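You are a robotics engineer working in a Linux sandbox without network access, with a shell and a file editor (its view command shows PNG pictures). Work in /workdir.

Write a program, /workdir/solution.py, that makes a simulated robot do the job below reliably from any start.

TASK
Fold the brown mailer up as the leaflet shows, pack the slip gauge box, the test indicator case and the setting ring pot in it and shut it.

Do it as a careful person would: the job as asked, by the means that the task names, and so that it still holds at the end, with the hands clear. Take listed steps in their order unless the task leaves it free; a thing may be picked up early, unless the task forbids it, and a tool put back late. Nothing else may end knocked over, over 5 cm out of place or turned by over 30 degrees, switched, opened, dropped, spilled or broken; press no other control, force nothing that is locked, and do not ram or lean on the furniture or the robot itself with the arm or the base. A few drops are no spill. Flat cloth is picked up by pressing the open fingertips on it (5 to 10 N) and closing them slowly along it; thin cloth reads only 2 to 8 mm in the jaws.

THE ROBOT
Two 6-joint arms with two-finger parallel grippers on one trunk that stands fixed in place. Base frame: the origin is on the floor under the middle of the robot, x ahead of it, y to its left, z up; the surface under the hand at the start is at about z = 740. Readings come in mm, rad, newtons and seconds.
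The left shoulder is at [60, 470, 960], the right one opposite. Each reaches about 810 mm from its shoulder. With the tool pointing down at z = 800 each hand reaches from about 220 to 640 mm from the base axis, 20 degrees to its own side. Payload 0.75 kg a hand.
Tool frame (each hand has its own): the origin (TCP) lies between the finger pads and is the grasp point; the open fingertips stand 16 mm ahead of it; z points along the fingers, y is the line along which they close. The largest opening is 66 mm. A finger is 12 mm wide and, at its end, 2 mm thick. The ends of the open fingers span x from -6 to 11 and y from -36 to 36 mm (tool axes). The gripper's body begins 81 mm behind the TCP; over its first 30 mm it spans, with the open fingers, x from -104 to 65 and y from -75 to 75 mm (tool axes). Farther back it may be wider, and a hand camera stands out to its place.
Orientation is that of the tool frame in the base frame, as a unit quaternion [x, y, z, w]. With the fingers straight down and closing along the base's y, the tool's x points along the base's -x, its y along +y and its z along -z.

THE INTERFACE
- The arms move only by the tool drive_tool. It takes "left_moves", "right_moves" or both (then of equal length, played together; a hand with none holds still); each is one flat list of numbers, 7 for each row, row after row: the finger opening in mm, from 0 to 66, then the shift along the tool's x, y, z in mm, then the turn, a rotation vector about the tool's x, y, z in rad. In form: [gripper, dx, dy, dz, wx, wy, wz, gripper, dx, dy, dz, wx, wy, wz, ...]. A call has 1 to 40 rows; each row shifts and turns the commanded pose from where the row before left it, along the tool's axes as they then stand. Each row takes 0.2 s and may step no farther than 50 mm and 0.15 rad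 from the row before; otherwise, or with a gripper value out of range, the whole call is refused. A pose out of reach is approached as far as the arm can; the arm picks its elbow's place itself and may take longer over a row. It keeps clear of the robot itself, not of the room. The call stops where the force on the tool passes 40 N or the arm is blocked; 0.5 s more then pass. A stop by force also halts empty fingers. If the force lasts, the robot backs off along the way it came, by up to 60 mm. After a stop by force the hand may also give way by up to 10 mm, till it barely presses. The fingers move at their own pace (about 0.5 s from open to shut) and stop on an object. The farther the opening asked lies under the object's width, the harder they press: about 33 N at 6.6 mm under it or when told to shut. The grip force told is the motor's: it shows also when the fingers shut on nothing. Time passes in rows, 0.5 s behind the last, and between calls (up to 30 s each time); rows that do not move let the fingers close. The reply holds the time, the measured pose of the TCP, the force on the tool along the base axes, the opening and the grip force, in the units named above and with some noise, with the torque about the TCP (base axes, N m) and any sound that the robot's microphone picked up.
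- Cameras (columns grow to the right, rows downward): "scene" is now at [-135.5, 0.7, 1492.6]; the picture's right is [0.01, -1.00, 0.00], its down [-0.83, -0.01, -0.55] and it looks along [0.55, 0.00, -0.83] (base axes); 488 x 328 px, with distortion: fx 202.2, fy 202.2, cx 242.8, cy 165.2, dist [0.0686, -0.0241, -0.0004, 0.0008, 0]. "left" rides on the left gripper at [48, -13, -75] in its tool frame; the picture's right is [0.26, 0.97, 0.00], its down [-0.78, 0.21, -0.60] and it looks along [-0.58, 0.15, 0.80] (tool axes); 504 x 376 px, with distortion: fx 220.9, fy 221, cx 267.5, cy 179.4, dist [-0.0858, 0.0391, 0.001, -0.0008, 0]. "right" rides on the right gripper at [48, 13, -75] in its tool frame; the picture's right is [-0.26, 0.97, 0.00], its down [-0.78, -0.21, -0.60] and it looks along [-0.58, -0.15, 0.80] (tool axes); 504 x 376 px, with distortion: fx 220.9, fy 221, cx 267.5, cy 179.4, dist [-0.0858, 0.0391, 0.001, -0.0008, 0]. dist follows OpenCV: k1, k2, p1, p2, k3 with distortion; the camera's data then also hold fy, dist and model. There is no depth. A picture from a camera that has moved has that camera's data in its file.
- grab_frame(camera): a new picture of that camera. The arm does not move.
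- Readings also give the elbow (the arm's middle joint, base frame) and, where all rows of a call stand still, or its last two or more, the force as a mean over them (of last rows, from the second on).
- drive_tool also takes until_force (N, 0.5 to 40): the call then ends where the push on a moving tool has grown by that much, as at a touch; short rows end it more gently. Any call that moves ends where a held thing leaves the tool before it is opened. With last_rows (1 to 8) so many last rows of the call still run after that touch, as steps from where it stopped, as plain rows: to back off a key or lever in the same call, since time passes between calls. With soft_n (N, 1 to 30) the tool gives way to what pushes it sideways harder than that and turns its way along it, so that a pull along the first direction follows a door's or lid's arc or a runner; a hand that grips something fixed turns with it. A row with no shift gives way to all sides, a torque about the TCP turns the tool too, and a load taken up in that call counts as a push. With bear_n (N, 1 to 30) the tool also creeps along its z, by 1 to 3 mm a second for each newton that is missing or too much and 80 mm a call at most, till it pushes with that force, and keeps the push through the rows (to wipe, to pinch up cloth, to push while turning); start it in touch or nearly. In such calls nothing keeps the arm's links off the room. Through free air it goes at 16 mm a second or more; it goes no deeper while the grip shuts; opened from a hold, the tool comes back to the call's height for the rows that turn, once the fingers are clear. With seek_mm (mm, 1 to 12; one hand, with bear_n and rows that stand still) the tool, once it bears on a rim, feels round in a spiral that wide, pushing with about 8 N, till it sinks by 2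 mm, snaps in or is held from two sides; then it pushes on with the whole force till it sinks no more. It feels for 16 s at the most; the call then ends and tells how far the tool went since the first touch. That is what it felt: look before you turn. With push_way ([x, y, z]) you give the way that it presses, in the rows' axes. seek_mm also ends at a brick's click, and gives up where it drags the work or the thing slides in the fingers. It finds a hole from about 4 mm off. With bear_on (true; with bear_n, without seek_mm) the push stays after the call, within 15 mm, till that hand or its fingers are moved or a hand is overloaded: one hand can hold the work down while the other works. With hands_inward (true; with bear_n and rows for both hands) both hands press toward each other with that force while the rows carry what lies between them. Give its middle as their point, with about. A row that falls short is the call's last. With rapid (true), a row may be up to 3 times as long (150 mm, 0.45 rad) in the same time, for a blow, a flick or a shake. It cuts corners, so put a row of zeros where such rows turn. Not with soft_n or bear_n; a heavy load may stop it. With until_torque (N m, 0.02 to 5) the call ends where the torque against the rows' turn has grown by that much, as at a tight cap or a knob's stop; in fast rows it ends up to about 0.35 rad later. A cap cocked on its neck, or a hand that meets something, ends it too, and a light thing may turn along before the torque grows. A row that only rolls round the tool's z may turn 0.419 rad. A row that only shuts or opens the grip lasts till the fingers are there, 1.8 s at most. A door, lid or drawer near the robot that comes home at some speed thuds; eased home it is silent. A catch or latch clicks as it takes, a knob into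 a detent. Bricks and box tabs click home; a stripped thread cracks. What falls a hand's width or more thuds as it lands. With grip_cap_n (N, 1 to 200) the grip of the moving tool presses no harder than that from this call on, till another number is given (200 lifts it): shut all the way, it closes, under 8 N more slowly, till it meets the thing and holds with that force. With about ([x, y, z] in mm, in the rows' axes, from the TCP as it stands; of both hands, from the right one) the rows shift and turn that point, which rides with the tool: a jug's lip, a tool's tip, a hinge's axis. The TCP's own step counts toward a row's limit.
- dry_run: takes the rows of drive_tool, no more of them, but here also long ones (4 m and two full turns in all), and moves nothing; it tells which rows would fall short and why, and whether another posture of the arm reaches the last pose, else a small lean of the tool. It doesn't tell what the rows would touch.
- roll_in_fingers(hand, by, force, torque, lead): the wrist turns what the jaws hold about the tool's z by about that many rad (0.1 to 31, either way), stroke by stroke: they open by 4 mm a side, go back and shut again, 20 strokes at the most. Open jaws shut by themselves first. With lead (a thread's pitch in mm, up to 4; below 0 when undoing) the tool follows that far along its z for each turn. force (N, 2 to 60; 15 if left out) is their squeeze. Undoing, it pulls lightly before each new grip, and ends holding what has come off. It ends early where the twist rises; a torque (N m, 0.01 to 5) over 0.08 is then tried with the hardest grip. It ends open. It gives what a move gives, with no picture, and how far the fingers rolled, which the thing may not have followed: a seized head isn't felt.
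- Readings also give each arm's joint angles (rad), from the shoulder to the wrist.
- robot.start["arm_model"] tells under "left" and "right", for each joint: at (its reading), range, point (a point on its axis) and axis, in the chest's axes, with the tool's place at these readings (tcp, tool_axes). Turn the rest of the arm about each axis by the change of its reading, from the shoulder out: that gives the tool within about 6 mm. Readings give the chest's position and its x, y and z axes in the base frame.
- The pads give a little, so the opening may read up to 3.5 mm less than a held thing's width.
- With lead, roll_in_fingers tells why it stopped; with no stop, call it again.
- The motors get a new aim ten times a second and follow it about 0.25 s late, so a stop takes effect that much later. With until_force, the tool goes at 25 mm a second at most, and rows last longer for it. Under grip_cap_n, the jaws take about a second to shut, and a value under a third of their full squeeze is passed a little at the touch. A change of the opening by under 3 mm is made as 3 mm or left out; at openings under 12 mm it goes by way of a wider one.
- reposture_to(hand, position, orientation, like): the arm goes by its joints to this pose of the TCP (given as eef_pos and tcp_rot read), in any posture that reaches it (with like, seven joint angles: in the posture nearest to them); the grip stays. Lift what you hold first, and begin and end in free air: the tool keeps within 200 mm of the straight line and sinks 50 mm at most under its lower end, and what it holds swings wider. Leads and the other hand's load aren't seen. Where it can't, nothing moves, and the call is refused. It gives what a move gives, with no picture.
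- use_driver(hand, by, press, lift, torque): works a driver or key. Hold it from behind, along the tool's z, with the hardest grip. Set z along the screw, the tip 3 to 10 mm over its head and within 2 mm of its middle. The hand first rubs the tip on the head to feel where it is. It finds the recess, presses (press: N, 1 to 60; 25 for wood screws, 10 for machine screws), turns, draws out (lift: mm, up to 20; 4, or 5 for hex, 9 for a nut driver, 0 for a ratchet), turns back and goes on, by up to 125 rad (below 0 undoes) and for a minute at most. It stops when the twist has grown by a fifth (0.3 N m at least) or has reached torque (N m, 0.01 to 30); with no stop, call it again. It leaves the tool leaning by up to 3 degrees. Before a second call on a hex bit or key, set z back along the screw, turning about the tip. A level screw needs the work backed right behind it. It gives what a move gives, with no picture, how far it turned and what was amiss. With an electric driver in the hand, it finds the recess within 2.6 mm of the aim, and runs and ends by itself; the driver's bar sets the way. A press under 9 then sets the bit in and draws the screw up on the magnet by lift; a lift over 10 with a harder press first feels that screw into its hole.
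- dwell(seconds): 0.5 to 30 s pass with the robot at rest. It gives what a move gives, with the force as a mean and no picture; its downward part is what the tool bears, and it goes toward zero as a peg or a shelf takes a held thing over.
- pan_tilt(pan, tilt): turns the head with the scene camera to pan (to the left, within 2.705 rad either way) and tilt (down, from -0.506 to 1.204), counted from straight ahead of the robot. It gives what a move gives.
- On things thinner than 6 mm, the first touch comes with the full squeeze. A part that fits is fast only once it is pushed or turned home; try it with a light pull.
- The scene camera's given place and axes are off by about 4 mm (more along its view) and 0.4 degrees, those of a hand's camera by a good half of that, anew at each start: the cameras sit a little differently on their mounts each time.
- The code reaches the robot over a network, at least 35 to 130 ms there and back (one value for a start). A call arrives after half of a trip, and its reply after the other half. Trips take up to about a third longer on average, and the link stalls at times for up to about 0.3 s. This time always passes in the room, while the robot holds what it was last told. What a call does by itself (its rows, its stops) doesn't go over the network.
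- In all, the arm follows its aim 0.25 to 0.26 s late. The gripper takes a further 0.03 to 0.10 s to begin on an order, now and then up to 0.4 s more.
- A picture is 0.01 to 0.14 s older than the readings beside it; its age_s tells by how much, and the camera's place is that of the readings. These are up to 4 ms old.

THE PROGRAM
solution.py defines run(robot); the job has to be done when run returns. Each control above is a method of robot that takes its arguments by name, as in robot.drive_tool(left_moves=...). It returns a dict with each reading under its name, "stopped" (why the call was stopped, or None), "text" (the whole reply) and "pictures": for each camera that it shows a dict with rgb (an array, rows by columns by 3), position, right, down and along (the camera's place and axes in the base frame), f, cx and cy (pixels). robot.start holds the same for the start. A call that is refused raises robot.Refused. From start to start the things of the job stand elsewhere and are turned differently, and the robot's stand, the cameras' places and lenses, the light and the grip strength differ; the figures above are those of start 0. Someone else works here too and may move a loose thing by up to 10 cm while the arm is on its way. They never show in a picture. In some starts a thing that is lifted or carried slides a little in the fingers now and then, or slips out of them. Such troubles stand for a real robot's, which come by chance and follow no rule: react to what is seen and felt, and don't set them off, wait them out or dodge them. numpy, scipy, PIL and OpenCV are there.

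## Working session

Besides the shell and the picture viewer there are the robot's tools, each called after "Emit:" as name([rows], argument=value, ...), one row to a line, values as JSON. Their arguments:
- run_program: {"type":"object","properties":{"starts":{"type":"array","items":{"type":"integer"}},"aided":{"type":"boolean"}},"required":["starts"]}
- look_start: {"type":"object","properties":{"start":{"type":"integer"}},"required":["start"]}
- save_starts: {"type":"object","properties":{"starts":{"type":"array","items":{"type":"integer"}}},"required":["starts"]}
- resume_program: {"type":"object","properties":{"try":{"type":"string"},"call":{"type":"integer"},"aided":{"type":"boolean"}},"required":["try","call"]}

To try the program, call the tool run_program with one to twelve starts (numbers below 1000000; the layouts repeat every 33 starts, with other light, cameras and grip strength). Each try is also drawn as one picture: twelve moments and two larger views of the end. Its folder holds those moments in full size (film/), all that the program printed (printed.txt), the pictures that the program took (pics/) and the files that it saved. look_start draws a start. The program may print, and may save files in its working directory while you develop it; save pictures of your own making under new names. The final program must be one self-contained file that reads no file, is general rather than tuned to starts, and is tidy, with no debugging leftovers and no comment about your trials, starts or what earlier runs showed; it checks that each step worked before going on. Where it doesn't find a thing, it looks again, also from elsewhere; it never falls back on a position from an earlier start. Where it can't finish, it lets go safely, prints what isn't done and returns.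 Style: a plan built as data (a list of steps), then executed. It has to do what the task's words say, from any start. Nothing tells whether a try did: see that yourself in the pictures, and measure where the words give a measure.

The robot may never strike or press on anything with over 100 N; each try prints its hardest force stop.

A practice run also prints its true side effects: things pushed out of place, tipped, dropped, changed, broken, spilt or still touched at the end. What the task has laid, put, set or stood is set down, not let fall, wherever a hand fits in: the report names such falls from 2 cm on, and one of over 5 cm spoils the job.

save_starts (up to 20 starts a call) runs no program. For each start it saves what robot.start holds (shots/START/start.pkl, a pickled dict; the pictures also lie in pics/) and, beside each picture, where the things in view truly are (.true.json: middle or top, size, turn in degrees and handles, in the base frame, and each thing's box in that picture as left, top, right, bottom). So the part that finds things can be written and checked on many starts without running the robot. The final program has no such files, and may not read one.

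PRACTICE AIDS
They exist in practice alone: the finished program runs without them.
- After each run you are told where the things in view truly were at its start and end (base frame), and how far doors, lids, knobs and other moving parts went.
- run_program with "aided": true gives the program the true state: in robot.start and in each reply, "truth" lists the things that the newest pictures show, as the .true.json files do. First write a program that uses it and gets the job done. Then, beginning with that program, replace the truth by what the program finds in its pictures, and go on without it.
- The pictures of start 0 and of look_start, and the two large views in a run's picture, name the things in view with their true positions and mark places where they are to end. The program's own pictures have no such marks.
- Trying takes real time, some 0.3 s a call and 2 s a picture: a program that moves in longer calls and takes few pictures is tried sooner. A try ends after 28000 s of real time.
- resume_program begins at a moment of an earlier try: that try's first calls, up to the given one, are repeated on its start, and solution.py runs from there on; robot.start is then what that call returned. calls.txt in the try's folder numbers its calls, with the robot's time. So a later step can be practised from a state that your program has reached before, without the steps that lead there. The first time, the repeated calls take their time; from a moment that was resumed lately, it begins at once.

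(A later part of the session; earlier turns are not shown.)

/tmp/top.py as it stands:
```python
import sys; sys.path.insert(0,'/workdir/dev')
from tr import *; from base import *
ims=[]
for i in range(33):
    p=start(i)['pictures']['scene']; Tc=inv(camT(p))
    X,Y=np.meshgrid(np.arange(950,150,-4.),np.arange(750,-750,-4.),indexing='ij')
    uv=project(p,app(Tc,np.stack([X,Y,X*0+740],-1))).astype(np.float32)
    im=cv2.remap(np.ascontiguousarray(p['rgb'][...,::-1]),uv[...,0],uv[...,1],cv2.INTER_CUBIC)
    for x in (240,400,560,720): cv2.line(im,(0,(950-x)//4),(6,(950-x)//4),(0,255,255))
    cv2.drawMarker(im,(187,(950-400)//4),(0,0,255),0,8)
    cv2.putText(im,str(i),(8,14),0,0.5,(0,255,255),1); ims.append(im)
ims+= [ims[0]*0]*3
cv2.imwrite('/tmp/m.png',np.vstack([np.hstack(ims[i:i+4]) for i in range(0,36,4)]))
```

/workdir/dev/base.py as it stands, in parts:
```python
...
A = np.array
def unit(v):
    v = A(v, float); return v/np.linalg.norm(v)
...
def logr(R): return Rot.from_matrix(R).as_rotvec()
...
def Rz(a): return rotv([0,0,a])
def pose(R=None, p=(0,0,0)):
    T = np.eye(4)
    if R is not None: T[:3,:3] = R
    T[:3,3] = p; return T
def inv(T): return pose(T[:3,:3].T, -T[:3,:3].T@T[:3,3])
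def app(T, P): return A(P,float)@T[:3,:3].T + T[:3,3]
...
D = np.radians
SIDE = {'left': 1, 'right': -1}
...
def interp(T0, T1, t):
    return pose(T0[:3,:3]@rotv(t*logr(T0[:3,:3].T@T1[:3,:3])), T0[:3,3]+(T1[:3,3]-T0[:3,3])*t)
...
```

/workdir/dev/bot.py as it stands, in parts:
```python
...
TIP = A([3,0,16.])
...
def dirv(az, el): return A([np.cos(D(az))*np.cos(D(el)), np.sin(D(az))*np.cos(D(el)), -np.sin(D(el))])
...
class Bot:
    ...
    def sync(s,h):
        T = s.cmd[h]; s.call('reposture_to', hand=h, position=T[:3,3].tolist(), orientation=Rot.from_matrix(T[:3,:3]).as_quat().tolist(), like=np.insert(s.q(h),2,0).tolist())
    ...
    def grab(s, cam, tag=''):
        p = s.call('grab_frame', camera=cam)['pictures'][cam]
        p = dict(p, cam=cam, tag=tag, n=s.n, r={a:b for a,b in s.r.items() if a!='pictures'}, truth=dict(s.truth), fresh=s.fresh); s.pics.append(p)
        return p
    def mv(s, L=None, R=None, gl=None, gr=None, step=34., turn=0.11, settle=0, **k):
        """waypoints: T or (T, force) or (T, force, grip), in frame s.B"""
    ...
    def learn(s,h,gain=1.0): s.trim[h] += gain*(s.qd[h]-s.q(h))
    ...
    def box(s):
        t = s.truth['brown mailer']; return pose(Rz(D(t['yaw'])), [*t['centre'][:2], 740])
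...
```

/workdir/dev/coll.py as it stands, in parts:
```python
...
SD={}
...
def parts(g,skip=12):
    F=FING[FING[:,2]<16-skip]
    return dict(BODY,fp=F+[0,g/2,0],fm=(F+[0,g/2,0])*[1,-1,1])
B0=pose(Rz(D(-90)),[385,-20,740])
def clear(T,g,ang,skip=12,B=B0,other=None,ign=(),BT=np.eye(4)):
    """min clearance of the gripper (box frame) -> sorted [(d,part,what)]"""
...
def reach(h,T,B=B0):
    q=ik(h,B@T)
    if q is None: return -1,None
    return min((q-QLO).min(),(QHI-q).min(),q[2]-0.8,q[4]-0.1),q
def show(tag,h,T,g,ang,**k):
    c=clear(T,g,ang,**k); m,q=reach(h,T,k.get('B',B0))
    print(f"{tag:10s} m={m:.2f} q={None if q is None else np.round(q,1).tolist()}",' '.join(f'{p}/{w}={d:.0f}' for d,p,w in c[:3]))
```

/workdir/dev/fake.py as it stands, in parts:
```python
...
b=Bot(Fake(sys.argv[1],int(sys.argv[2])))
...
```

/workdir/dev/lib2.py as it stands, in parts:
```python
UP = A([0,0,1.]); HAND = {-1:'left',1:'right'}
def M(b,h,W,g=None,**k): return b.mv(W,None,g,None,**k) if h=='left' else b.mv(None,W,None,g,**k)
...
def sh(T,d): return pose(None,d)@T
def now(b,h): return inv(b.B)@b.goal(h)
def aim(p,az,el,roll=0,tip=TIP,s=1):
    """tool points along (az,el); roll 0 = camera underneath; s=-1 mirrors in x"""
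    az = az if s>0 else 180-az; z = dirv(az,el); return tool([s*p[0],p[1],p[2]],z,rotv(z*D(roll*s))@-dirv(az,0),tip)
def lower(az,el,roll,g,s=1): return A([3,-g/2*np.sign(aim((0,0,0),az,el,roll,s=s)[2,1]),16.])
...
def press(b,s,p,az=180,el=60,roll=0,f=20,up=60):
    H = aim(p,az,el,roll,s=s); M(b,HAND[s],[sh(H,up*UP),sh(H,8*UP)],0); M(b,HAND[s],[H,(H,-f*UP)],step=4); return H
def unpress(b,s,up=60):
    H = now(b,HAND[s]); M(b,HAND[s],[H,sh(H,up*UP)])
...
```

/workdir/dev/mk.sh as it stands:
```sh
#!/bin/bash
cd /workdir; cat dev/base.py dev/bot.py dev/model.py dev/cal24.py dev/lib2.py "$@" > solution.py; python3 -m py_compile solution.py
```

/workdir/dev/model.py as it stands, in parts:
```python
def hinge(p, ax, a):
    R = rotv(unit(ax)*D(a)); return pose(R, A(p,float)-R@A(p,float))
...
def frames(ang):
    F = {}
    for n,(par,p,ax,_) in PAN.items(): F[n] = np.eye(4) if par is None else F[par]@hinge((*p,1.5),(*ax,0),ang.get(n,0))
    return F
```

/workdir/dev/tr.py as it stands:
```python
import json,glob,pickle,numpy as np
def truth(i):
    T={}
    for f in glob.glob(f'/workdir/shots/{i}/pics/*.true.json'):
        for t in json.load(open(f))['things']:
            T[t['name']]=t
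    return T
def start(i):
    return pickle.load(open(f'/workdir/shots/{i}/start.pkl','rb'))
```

```bash
cd /workdir; cat >> dev/coll.py <<'E'
exec(open(_d+'/lib2.py').read())
def touch(ang,names,u,R,g=0,tip=TIP):
    F=frames(ang)[names[0]]; T=pose(R,app(F,[*u,0])-R@tip); P=np.vstack(list(parts(g,-1).values())); Q=app(inv(F)@T,P)
    ins=np.zeros(len(Q),bool)
    for n in names: ins|=map_coordinates(SD[n],[Q[:,1]+450,Q[:,0]+450],order=0,mode='nearest')==0
    ins&=Q[:,2]<40
    k=np.argmax(np.where(ins,Q[:,2],-1e9)); return sh(T,-Q[k,2]*F[:3,2]),Q[k]
def search(h,p,angs,azs,els,rolls=range(-150,151,30),g=0,n=5,B=B0,skip=25,ign=(),mm=0.15,**k):
    res=[]
    for az in azs:
      for el in els:
        for roll in rolls:
          T=aim(p,az,el,roll); m,q=reach(h,T,B)
          if m<mm: continue
          c=min(min(x for x in clear(T,g,a,B=B,skip=skip,ign=ign,**k) if x[2]!='table' or x[1][0]!='f') for a in angs); res.append((round(c[0]),az,el,roll,round(float(m),2),'/'.join(c[1:])))
    print(h,p,*sorted(res)[::-1][:n],sep='\n  ')
E
cat > /tmp/q.py <<'E'
import sys; sys.path.insert(0,'/workdir/dev')
from coll import *
B=pose(Rz(D(-90)),[390,-45,740]); I=dict(lwt=36,rwt=36)
search('left',(0,-18,3),[dict(I,fw=22,bw=a) for a in (110,126)],(45,60,75,90),(42,48,54),B=B,ign=('base',))
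search('left',(-30,10,3),[dict(I,fw=a,bw=88) for a in (90,130)],(0,15,30,45),(48,55,62),B=B,ign=('base',))
for az,el,roll in [(10,50,0),(0,50,0),(-10,45,0),(0,50,90),(0,50,-90)]:
  for a in (50,60): show(f'A{az,el,roll} {a}','left',aim((10,95,3),az,el,roll),0,dict(I,bw=a),B=B,BT=hinge((0,56.5,1.5),(-1,0,0),a),ign=('bw','lid'),skip=30)
search('right',(25,-95,3),[I],(90,105,120,135),(42,50),B=B,ign=('base','fw'))
E
python3 /tmp/q.py
```

```text
left
  (0, -18, 3)
  (0, 90, 54, 150, 0.19, 'cam/lid')
  (0, 90, 54, 120, 0.19, 'rail/lid')
  (0, 90, 54, 90, 0.19, 'rail/lid')
  (0, 90, 54, 60, 0.19, 'block/lid')
  (0, 90, 54, 30, 0.2, 'block/lid')
left
  (-30, 10, 3)
  (0, 45, 62, 150, 0.32, 'fm/fw')
  (0, 45, 62, 120, 0.32, 'fm/fw')
  (0, 45, 62, 90, 0.33, 'fm/fw')
  (0, 45, 62, 60, 0.33, 'fm/fw')
  (0, 45, 62, 30, 0.33, 'cam/fw')
A(10, 50, 0) 50 m=0.13 q=[0.8, 1.1, 1.0, 0.7, 0.6, -1.1] rail/base=0 cam/base=10 fm/table=20
A(10, 50, 0) 60 m=0.13 q=[0.8, 1.1, 1.0, 0.7, 0.6, -1.1] rail/base=0 cam/base=5 body/base=19
A(0, 50, 0) 50 m=0.00 q=[0.7, 1.2, 0.8, 0.7, 0.8, -1.2] rail/base=9 fm/table=20 fp/table=20
A(0, 50, 0) 60 m=0.00 q=[0.7, 1.2, 0.8, 0.7, 0.8, -1.2] rail/base=0 fm/table=20 fp/table=20
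A(-10, 45, 0) 50 m=-0.16 q=[0.7, 1.3, 0.6, 0.8, 1.0, -1.4] rail/base=16 fm/table=18 fp/table=18
A(-10, 45, 0) 60 m=-0.16 q=[0.7, 1.3, 0.6, 0.8, 1.0, -1.4] rail/base=7 fm/table=18 fp/table=18
A(0, 50, 90) 50 m=0.04 q=[0.7, 1.1, 0.8, 0.7, 0.8, -2.8] block/base=0 rail/low=14 fm/table=17
A(0, 50, 90) 60 m=0.04 q=[0.7, 1.1, 0.8, 0.7, 0.8, -2.8] block/base=0 rail/low=10 fm/table=17
A(0, 50, -90) 50 m=-0.01 q=[0.7, 1.2, 0.8, 0.7, 0.8, 0.3] cam/base=12 fp/table=17 rail/low=26
A(0, 50, -90) 60 m=-0.01 q=[0.7, 1.2, 0.8, 0.7, 0.8, 0.3] cam/base=3 fp/table=17 rail/low=23
right
  (25, -95, 3)
  (0, 135, 50, 150, 0.24, 'body/stand')
  (0, 135, 50, 120, 0.24, 'body/stand')
  (0, 135, 50, 90, 0.24, 'body/stand')
  (0, 135, 50, 60, 0.23, 'body/stand')
  (0, 135, 50, 0, 0.23, 'body/stand')
```

```bash
cd /workdir; cat > /tmp/q.py <<'E'
import sys; sys.path.insert(0,'/workdir/dev')
from coll import *
B=pose(Rz(D(-90)),[400,-45,740]); I=dict(lwt=36,rwt=36)
for p in [(0,-45,3),(-40,-45,3),(-65,-40,3)]:
  search('left',p,[dict(I,bw=a,lid=9) for a in (105,120)],(15,30,45,60,75),(42,48),B=B,ign=('base','fw'),n=3)
for p in [(-30,25,3),(-60,25,3),(-75,20,3)]:
  search('left',p,[dict(I,fw=a,bw=88) for a in (90,125)],(0,10,20,30),(45,52,60),B=B,ign=('base',),n=3)
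search('right',(25,-95,3),[I],(120,135,150),(42,50),B=B,ign=('base','fw'),n=3)
E
python3 /tmp/q.py; python3 /tmp/top.py
```

```text
left
  (0, -45, 3)
  (7, 75, 48, 90, 0.3, 'body/stand')
  (7, 60, 48, -150, 0.36, 'rail/tuck')
  (7, 45, 42, 60, 0.2, 'rail/lid')
left
  (-40, -45, 3)
  (8, 60, 48, -150, 0.32, 'rail/llw')
  (7, 75, 48, 90, 0.4, 'body/stand')
  (7, 45, 42, 60, 0.24, 'rail/llw')
left
  (-65, -40, 3)
  (9, 45, 42, -60, 0.27, 'rail/liw')
  (7, 75, 48, 90, 0.45, 'rail/lid')
  (7, 75, 48, -90, 0.35, 'rail/lid')
left
  (-30, 25, 3)
  (0, 30, 60, 120, 0.29, 'cam/lid')
  (0, 30, 60, 90, 0.29, 'cam/lid')
  (0, 30, 60, 60, 0.3, 'cam/llw')
left
  (-60, 25, 3)
  (1, 0, 60, 90, 0.19, 'cam/llw')
  (0, 30, 60, 120, 0.23, 'cam/lid')
  (0, 30, 60, 90, 0.23, 'cam/llw')
left
  (-75, 20, 3)
  (0, 30, 60, 120, 0.19, 'cam/llw')
  (0, 30, 60, 90, 0.2, 'cam/llw')
  (0, 30, 60, 60, 0.2, 'fm/fw')
right
  (25, -95, 3)
  (2, 135, 50, 60, 0.22, 'body/stand')
  (1, 135, 50, 120, 0.22, 'rail/stand')
  (0, 135, 50, 150, 0.23, 'body/stand')
```

View /tmp/m.png

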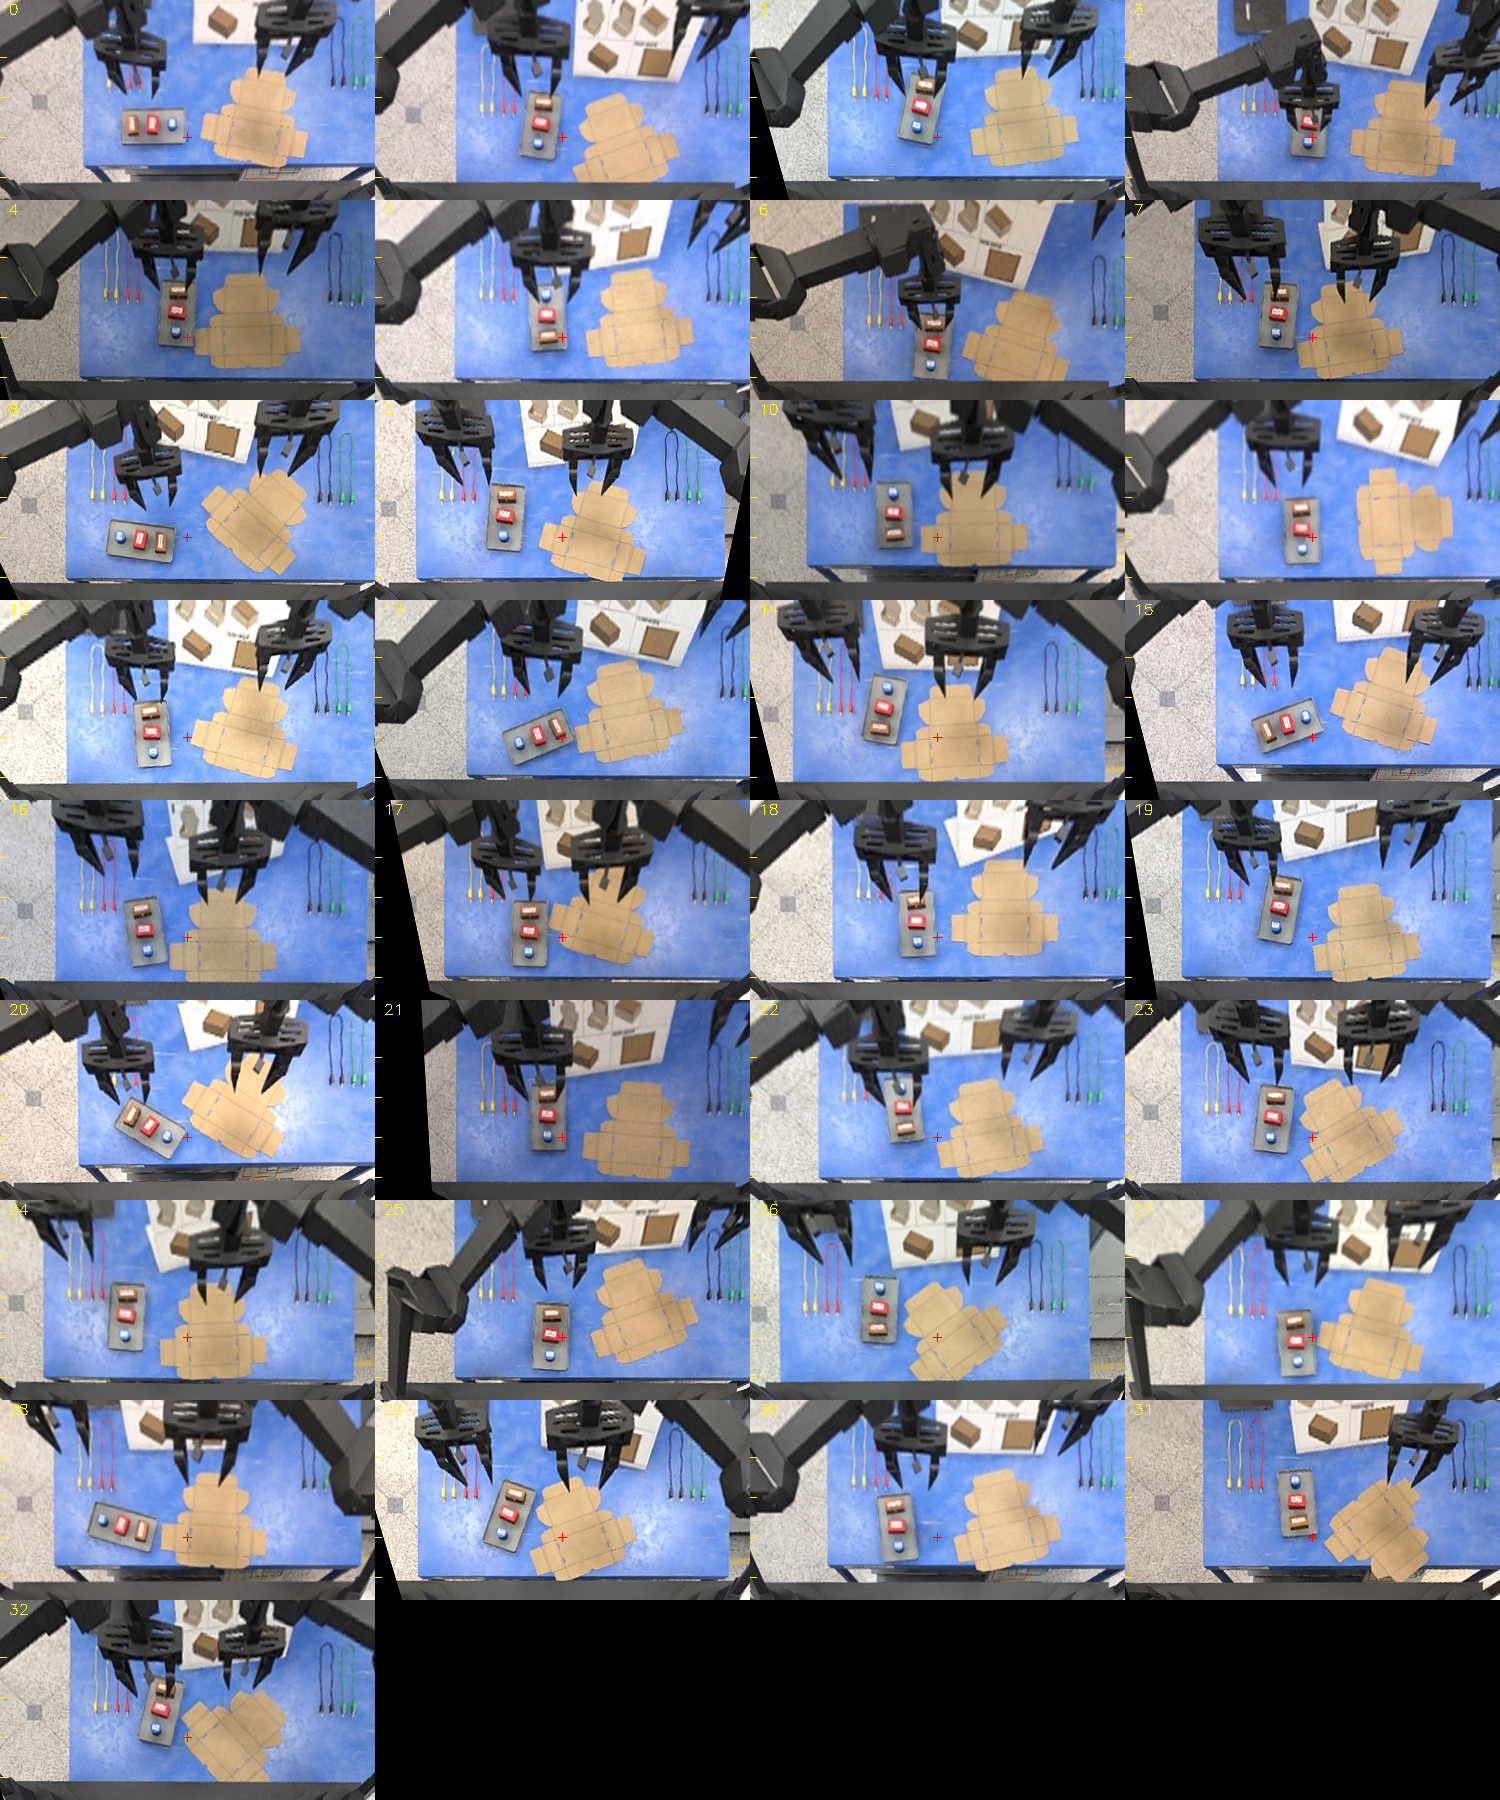

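```bash
cd /workdir
cat >> dev/lib2.py <<'E'
def toward(b,h,p,el,B=None):
    """pose (box frame) leaning toward the own shoulder"""
    B = b.B if B is None else B; d = B[:3,:3].T@(app(B,p)-[60,470*SIDE[h],0]); return aim(p,np.degrees(np.arctan2(d[1],d[0])),el)
def drag2(b,G,pl,pr,f=7):
    n = 2+int(np.linalg.norm(logr((inv(b.B)@G)[:3,:3]))/0.08); Bs = [interp(b.B,G,i/n) for i in range(n+1)]; W = {}
    for h,p in (('left',pl),('right',pr)):
        p = A([*p,3.]); R0 = (b.B@aim(p,90*(1-SIDE[h])+(D(-90)-logr(b.B[:3,:3])[2])*57.3,62))[:3,:3]
        P = [app(B,p) for B in Bs]; T = [inv(b.B)@pose(R0,q-R0@TIP) for q in P]; v = [b.B[:3,:3].T@unit(q1-q0) for q0,q1 in zip(P,P[1:])]
        W[h] = ([sh(T[0],90*UP),sh(T[0],8*UP)],[T[0],(T[0],-f*UP)],[(t,-f*UP+0.45*f*u) for t,u in zip(T[1:],v)]+[(T[-1],-f*UP)],[T[-1],sh(T[-1],100*UP)])
    for i,st in enumerate((34,4,12,34)): b.mv(W['left'][i],W['right'][i],0,0,step=st); b.st(f'drag{i}','left'); b.st('','right')
    b.B = b.box()
def pry(b,h,H,az,r,top,P=6,g=30,roll=90,off=0,back=15):
    """friction lift about hinge point H; the edge lies toward azimuth az"""
    o = (az+180,85,roll); low = lower(*o,g); d = lambda a: dirv(az,-a); R = lambda r,a,dz=0: aim(A(H)+r*d(a)+dz*UP,*o,low)
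    M(b,h,[R(r+9,0,20),R(r+5,0,5)],g,step=25); b.st('near',h,low); b.learn(h)
    M(b,h,[R(r+4,0),(R(r+4,0),-3*UP),(R(r,0),-P*d(0)-3*UP)],step=3); b.st('push',h,low)
    st = 5*54/r
    for aa in np.array_split(np.linspace(0,top,int(top/st)+1),3):
        M(b,h,[(R(r,a,0.5),-P*d(a)) for a in aa]); b.st(f'a{aa[-1]:.0f}',h,low)
    M(b,h,[(R(r+min(top-a,25)*0.2,a),-P*d(a)*max(0,1-(top-a)/25)) for a in np.arange(top,back,-2*st)]+[R(r+25,back)]); b.st('off',h,low)
E
cat > dev/e13.py <<'E'
def main(b):
    b.sync('left'); b.sync('right'); b.grab('right'); b.B = b.box()
    drag2(b,pose(Rz(D(-150)),[410,-40,740]),(-125,0),(125,0))
    b.mv(aim((0,-10,90),90,55,0),aim((15,275,110),270,85,90),0,30); b.grab('right')
    press(b,-1,(0,-10,3),90,55,0); b.st('hold','left'); b.B = b.box()
    pry(b,'right',(15,56.5,0),90,208.5,65,P=5,back=20)
    M(b,'right',sh(now(b,'right'),[0,0,90])); unpress(b,-1,90); b.grab('scene'); b.st('end','left')
E
dev/mk.sh dev/e13.py; python3 dev/fake.py 024_start24 2
```

```text
Traceback (most recent call last):
  File "/workdir/dev/fake.py", line 24, in <module>
    with contextlib.redirect_stdout(io.StringIO()): main(b)
                                                    ~~~~^^^
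  File "<string>", line 240, in main
  File "<string>", line 136, in mv
RuntimeError: unreachable right [547.5 -77.8 863.5]
 7
```

```bash
cd /workdir && ls && ls dev && wc -l dev/*.py
```

```text
__pycache__
dev
pics
runs
shots
solution.py
start0
base.py
bot.py
cal24.py
coll.py
e1.py
e10.py
e11.py
e12.py
e13.py
e2.py
e3.py
e4.py
e5.py
e6.py
e7.py
e8.py
e9.py
fake.py
flat.py
lib1.py
lib2.py
mk.sh
model.py
mont.py
pr.sh
tr.py
txt.py
   66 dev/base.py
  104 dev/bot.py
    2 dev/cal24.py
   58 dev/coll.py
   19 dev/e1.py
   15 dev/e10.py
   16 dev/e11.py
    3 dev/e12.py
    7 dev/e13.py
   18 dev/e2.py
   23 dev/e3.py
   34 dev/e4.py
   11 dev/e5.py
    9 dev/e6.py
   19 dev/e7.py
   16 dev/e8.py
   14 dev/e9.py
   26 dev/fake.py
   43 dev/flat.py
   26 dev/lib1.py
   44 dev/lib2.py
   20 dev/model.py
   24 dev/mont.py
    9 dev/tr.py
    7 dev/txt.py
  633 total
```

```bash
cd /workdir && cat dev/base.py dev/bot.py
```

```text
import numpy as np, cv2, pickle, time
from scipy.spatial.transform import Rotation as Rot
np.set_printoptions(precision=1, suppress=True, linewidth=170)
A = np.array
def unit(v):
    v = A(v, float); return v/np.linalg.norm(v)
def rotv(v): return Rot.from_rotvec(v).as_matrix()
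def logr(R): return Rot.from_matrix(R).as_rotvec()
def Rx(a): return rotv([a,0,0])
def Ry(a): return rotv([0,a,0])
def Rz(a): return rotv([0,0,a])
def pose(R=None, p=(0,0,0)):
    T = np.eye(4)
    if R is not None: T[:3,:3] = R
    T[:3,3] = p; return T
def inv(T): return pose(T[:3,:3].T, -T[:3,:3].T@T[:3,3])
def app(T, P): return A(P,float)@T[:3,:3].T + T[:3,3]
def frame(z, y):
    z = unit(z); y = A(y,float); y = unit(y - z*(y@z)); return np.column_stack([np.cross(y,z), y, z])
D = np.radians
SIDE = {'left': 1, 'right': -1}
QLO = A([-3.05,-1.815,0.035,-3.05,-1.83,-3.05]); QHI = A([3.05,1.22,3.106,3.05,2.199,3.05])
def chain(hand, q):
    s = SIDE[hand]
    T1 = pose(Rz(-s*q[0]), (60, 470*s, 960))
    T2 = T1@pose(Ry(q[1]))
    T3 = T2@pose(Ry(q[2]), (59.55, 0, 300))
    T4 = T3@pose(Rz(-s*q[3]), (0,0,200))
    T5 = T4@pose(Ry(q[4]), (0,0,100))
    T6 = T5@pose(Rz(-s*q[5]), (0,0,199.7))
    return [T1,T2,T3,T4,T5,T6]
def fk(hand, q): return chain(hand,q)[-1]
def ik(hand, T, near=None):
    s = SIDE[hand]
    w = T[:3,3] - 199.7*T[:3,2] - A([60,470*s,960])
    yaw = np.arctan2(w[1], w[0]); r = np.hypot(w[0], w[1]); d = np.hypot(r, w[2])
    a, b = np.hypot(59.55,300), 300.
    c = (d*d-a*a-b*b)/(2*a*b)
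    if abs(c) > 1: return None
    e = np.arccos(c); off = np.arctan2(59.55,300)
    q2 = np.arctan2(r, w[2]) - np.arctan2(b*np.sin(e), a+b*np.cos(e)) - off
    q3 = e + off
    M = (Rz(yaw)@Ry(q2+q3)).T@T[:3,:3]
    out = []
    for sg in (1,-1):
        q5 = sg*np.arccos(np.clip(M[2,2],-1,1))
        q4 = np.arctan2(sg*M[1,2], sg*M[0,2]); q6 = np.arctan2(sg*M[2,1], -sg*M[2,0])
        out.append(A([-s*yaw, q2, q3, -s*q4, q5, -s*q6]))
    if near is None: return out[0]
    return min(out, key=lambda q: np.abs(q-near).sum())
def qof(r, hand): return np.delete(A(r[hand+'_joint angles'],float), 2)
def Tof(r, hand): return pose(Rot.from_quat(r[hand+'_tcp_rot']).as_matrix(), r[hand+'_eef_pos'])
def interp(T0, T1, t):
    return pose(T0[:3,:3]@rotv(t*logr(T0[:3,:3].T@T1[:3,:3])), T0[:3,3]+(T1[:3,3]-T0[:3,3])*t)
def look_at(hand, eye, target, up):
    """tool pose that puts the hand camera at eye looking at target; up = direction for the picture's 'down'"""
    s = SIDE[hand]
    C = pose(np.column_stack([[0.26*s,0.97,0],[-0.78,0.21*s,-0.6],[-0.58,0.15*s,0.8]]), (48,-13*s,-75))
    u,_,vt = np.linalg.svd(C[:3,:3]); C[:3,:3] = u@vt
    return pose(frame(A(target,float)-eye, up), eye)@inv(C)
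def camT(p):
    u,_,vt = np.linalg.svd(np.column_stack([p['right'],p['down'],p['along']])); return pose(u@vt, p['position'])
def project(p, Pc):
    z = np.maximum(Pc[...,2], 1e-3); x = Pc[...,0]/z; y = Pc[...,1]/z; k1,k2,p1,p2,k3 = p['dist']
    r2 = np.minimum(x*x+y*y, 4); g = 1+r2*(k1+r2*(k2+r2*k3))
    return np.stack([p['f']*(x*g+2*p1*x*y+p2*(r2+2*x*x))+p['cx'], p['fy']*(y*g+p1*(r2+2*y*y)+2*p2*x*y)+p['cy']], -1)
MASS = [0,0.79,0.32,0.41,0.11,0.85]; COM = [(0,0,0),(20,0,200),(0,0,105),(0,0,50),(0,0,45),(-15,0,-100)]
def axes(h, Ts):
    s = SIDE[h]; return A([-s*Ts[0][:3,2],Ts[1][:3,1],Ts[2][:3,1],-s*Ts[3][:3,2],Ts[4][:3,1],-s*Ts[5][:3,2]])
def grav(h,q):
    Ts = chain(h,q); ax = axes(h,Ts); mc = A([m*app(T,c) for m,T,c in zip(MASS,Ts,COM)])
    M = np.cumsum(MASS[::-1])[::-1]; S = np.cumsum(mc[::-1],0)[::-1]-M[:,None]*A([T[:3,3] for T in Ts])
    return (np.cross(S/1000,[0,0,-9.81])*ax).sum(1)
def lag(h,q,s):
    G = grav(h,q)
    return (A([1.0,0,8,0,0,1.0])+A([0,2.3,0,10,8,40])*G - s*(A([1.7,5,6.4,3.8,4,2.2])+A([0,1.1,0,0,0,0])*np.abs(G)))/1000
def give(h,q,f):
    Ts = chain(h,q); p = app(Ts[-1],TIP); J = np.cross(axes(h,Ts),(p-A([t[:3,3] for t in Ts]))/1000)
    return A([15,3.3,3.8,10,7,40])/1000*(J@f)
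TIP = A([3,0,16.])
def tool(p, z, x, tip=TIP):
    z = unit(z); R = frame(z, np.cross(z,x)); return pose(R, A(p,float)-R@tip)
def dirv(az, el): return A([np.cos(D(az))*np.cos(D(el)), np.sin(D(az))*np.cos(D(el)), -np.sin(D(el))])
def lowtip(z,x,g):
    return A([3, -g/2 if (tool([0,0,0],z,x)[:3,:3]@[0,1,0])[2] > 0 else g/2, 16.])
class Bot:
    def __init__(s, robot):
        s.robot = robot; s.r = robot.start; s.log = []; s.n = 0; s.off = OFF; s.B = B0
        s.g = {h: float(np.clip(s.r[h+'_grip_width'],0,66)) for h in SIDE}
        s.truth = {}; s.note(s.r); s.pics = []
        s.s = {h: np.zeros(6) for h in SIDE}; s.trim = {h: np.zeros(6) for h in SIDE}
        s.qd = {h: s.q(h) for h in SIDE}; s.qv = dict(s.qd); s.f = {h: np.zeros(3) for h in SIDE}; s.cmd = {h: fk(h,s.qd[h]-lag(h,s.qd[h],0)) for h in SIDE}
    def sync(s,h):
        T = s.cmd[h]; s.call('reposture_to', hand=h, position=T[:3,3].tolist(), orientation=Rot.from_matrix(T[:3,:3]).as_quat().tolist(), like=np.insert(s.q(h),2,0).tolist())
    def note(s, r):
        for t in r.get('truth') or []: s.truth[t['name'].replace('brown mailer ','')] = t
        s.fresh = [t['name'].replace('brown mailer ','') for t in r.get('truth') or []]
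    def q(s,h):
        q = qof(s.r,h); T = fk(h,q); T[:3,3] = s.r[h+'_eef_pos']; q2 = ik(h,T,q)
        return q if q2 is None or np.abs(q2-q).max()>0.006 else q2
    def T(s,h): return fk(h,s.q(h)+s.off[h])
    def goal(s,h): return fk(h,s.qd[h]+s.off[h])
    def F(s,h): return A(s.r.get(h+'_mean force', s.r[h+'_wrist_force']))
    def call(s, name, **k):
        r = getattr(s.robot, name)(**k); s.n += 1; s.note(r)
        if 'left_eef_pos' in r: s.r = r
        s.log.append((s.n, name, k, {a:b for a,b in r.items() if a!='pictures'}, {h:s.cmd[h].copy() for h in SIDE}))
        return r
    def grab(s, cam, tag=''):
        p = s.call('grab_frame', camera=cam)['pictures'][cam]
        p = dict(p, cam=cam, tag=tag, n=s.n, r={a:b for a,b in s.r.items() if a!='pictures'}, truth=dict(s.truth), fresh=s.fresh); s.pics.append(p)
        return p
    def mv(s, L=None, R=None, gl=None, gr=None, step=34., turn=0.11, settle=0, **k):
        """waypoints: T or (T, force) or (T, force, grip), in frame s.B"""
        for h,g in (('left',gl),('right',gr)):
            if g is not None: s.g[h] = g
        paths = {}
        for h,Ws in (('left',L),('right',R)):
            if Ws is None: continue
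            paths[h] = []; g = s.g[h]
            for w in (Ws if isinstance(Ws,list) else [Ws]):
                w = w if isinstance(w,tuple) else (w,(0,0,0))
                if len(w)>2: g = w[2]
                paths[h].append((s.B@w[0], s.B[:3,:3]@A(w[1],float), g))
        n = max(len(p) for p in paths.values()); rows = {h: [] for h in paths}; cur = {h: (s.goal(h),s.f[h],s.g[h]) for h in paths}; ends = {h: [] for h in paths}
        for h in paths: paths[h] += [paths[h][-1]]*(n-len(paths[h]))
        for i in range(n):
            m = 1
            for h in paths:
                d = inv(cur[h][0])@paths[h][i][0]
                m = max(m, int(np.ceil(np.linalg.norm(d[:3,3])/step-1e-6)), int(np.ceil(np.linalg.norm(logr(d[:3,:3]))/turn-1e-6)), int(np.ceil(np.linalg.norm(cur[h][1]-paths[h][i][1])/4-1e-6)))
            for h in paths:
                for j in range(m):
                    t = (j+1)/m; T = interp(cur[h][0], paths[h][i][0], t); f = cur[h][1]*(1-t)+paths[h][i][1]*t; s.g[h] = cur[h][2]*(1-t)+paths[h][i][2]*t
                    q = ik(h,T,s.qd[h])
                    if q is None: raise RuntimeError('unreachable %s %s'%(h,T[:3,3]))
                    q = q-s.off[h]
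                    if (q<QLO).any() or (q>QHI).any(): raise RuntimeError('limit %s %s'%(h,np.round(q,2).tolist()))
                    qv = q+give(h,q,f); s.s[h] = np.clip(s.s[h]+(qv-s.qv[h])/0.002,-1,1); s.qd[h] = q; s.qv[h] = qv; s.f[h] = f
                    Tc = fk(h, qv-lag(h,q,s.s[h])+s.trim[h]); d = inv(s.cmd[h])@Tc; s.cmd[h] = Tc
                    rows[h].append([s.g[h], *d[:3,3], *logr(d[:3,:3])]); ends[h].append(Tc)
                cur[h] = paths[h][i]
        for h in paths:
            rows[h] += [[s.g[h],0,0,0,0,0,0]]*settle; ends[h] += [s.cmd[h]]*settle
        N = len(next(iter(rows.values())))
        for i in range(0, N, 40):
            for h in paths: s.cmd[h] = ends[h][min(i+40,N)-1]
            r = s.call('drive_tool', **{h+'_moves': [float(x) for row in rows[h][i:i+40] for x in row] for h in paths}, **k)
            for l in r['text'].split('\n'):
                if 'out of reach' in l: raise RuntimeError(l)
            if r['stopped']:
                if 'until_force' not in k: raise RuntimeError(r['stopped'][:200])
                for h in paths: s.qv[h] = s.qd[h] = s.q(h); s.cmd[h] = fk(h,s.qd[h]); s.s[h] *= 0; s.f[h] = np.zeros(3)
                break
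        return r
    def learn(s,h,gain=1.0): s.trim[h] += gain*(s.qd[h]-s.q(h))
    def ang(s): return {''.join(w[0] for w in n.split())+('t' if n=='lid' else ''): (round(t['now']) if abs(t['now'])>5 else t['now']) for n,t in s.truth.items() if 'now' in t and abs(t['now'])>0.25 and n in s.fresh}
    def box(s):
        t = s.truth['brown mailer']; return pose(Rz(D(t['yaw'])), [*t['centre'][:2], 740])
    def st(b, tag, h, tip=TIP):
        T = inv(b.B)@b.T(h); C = inv(b.B)@b.goal(h); t = b.truth.get('brown mailer'); Bn = inv(b.B)@b.box()
        snd = [l for l in b.r['text'].split('\n') if 'icrophone' in l or 'sound' in l or 'hear' in l or 'click' in l]
        print(f"{b.n:3d} {tag:7s} {h[0]} {app(T,tip)} e{app(T,tip)-app(C,tip)} F{b.B[:3,:3].T@b.F(h)} g{b.r[h+'_grip_width']} box{Bn[:2,3]} {np.degrees(logr(Bn[:3,:3])[2]):.0f} t{t['tilt']}", ' '.join(f'{k}={v}' for k,v in b.ang().items()), snd or '')
    def save(s): pickle.dump(dict(log=s.log, pics=s.pics), open('log.pkl','wb'))
def run(robot):
    b = Bot(robot)
    try: main(b)
    except RuntimeError as e: print('ERR',e)
    finally:
        b.save(); print('\n'*3+' '*2500)
```

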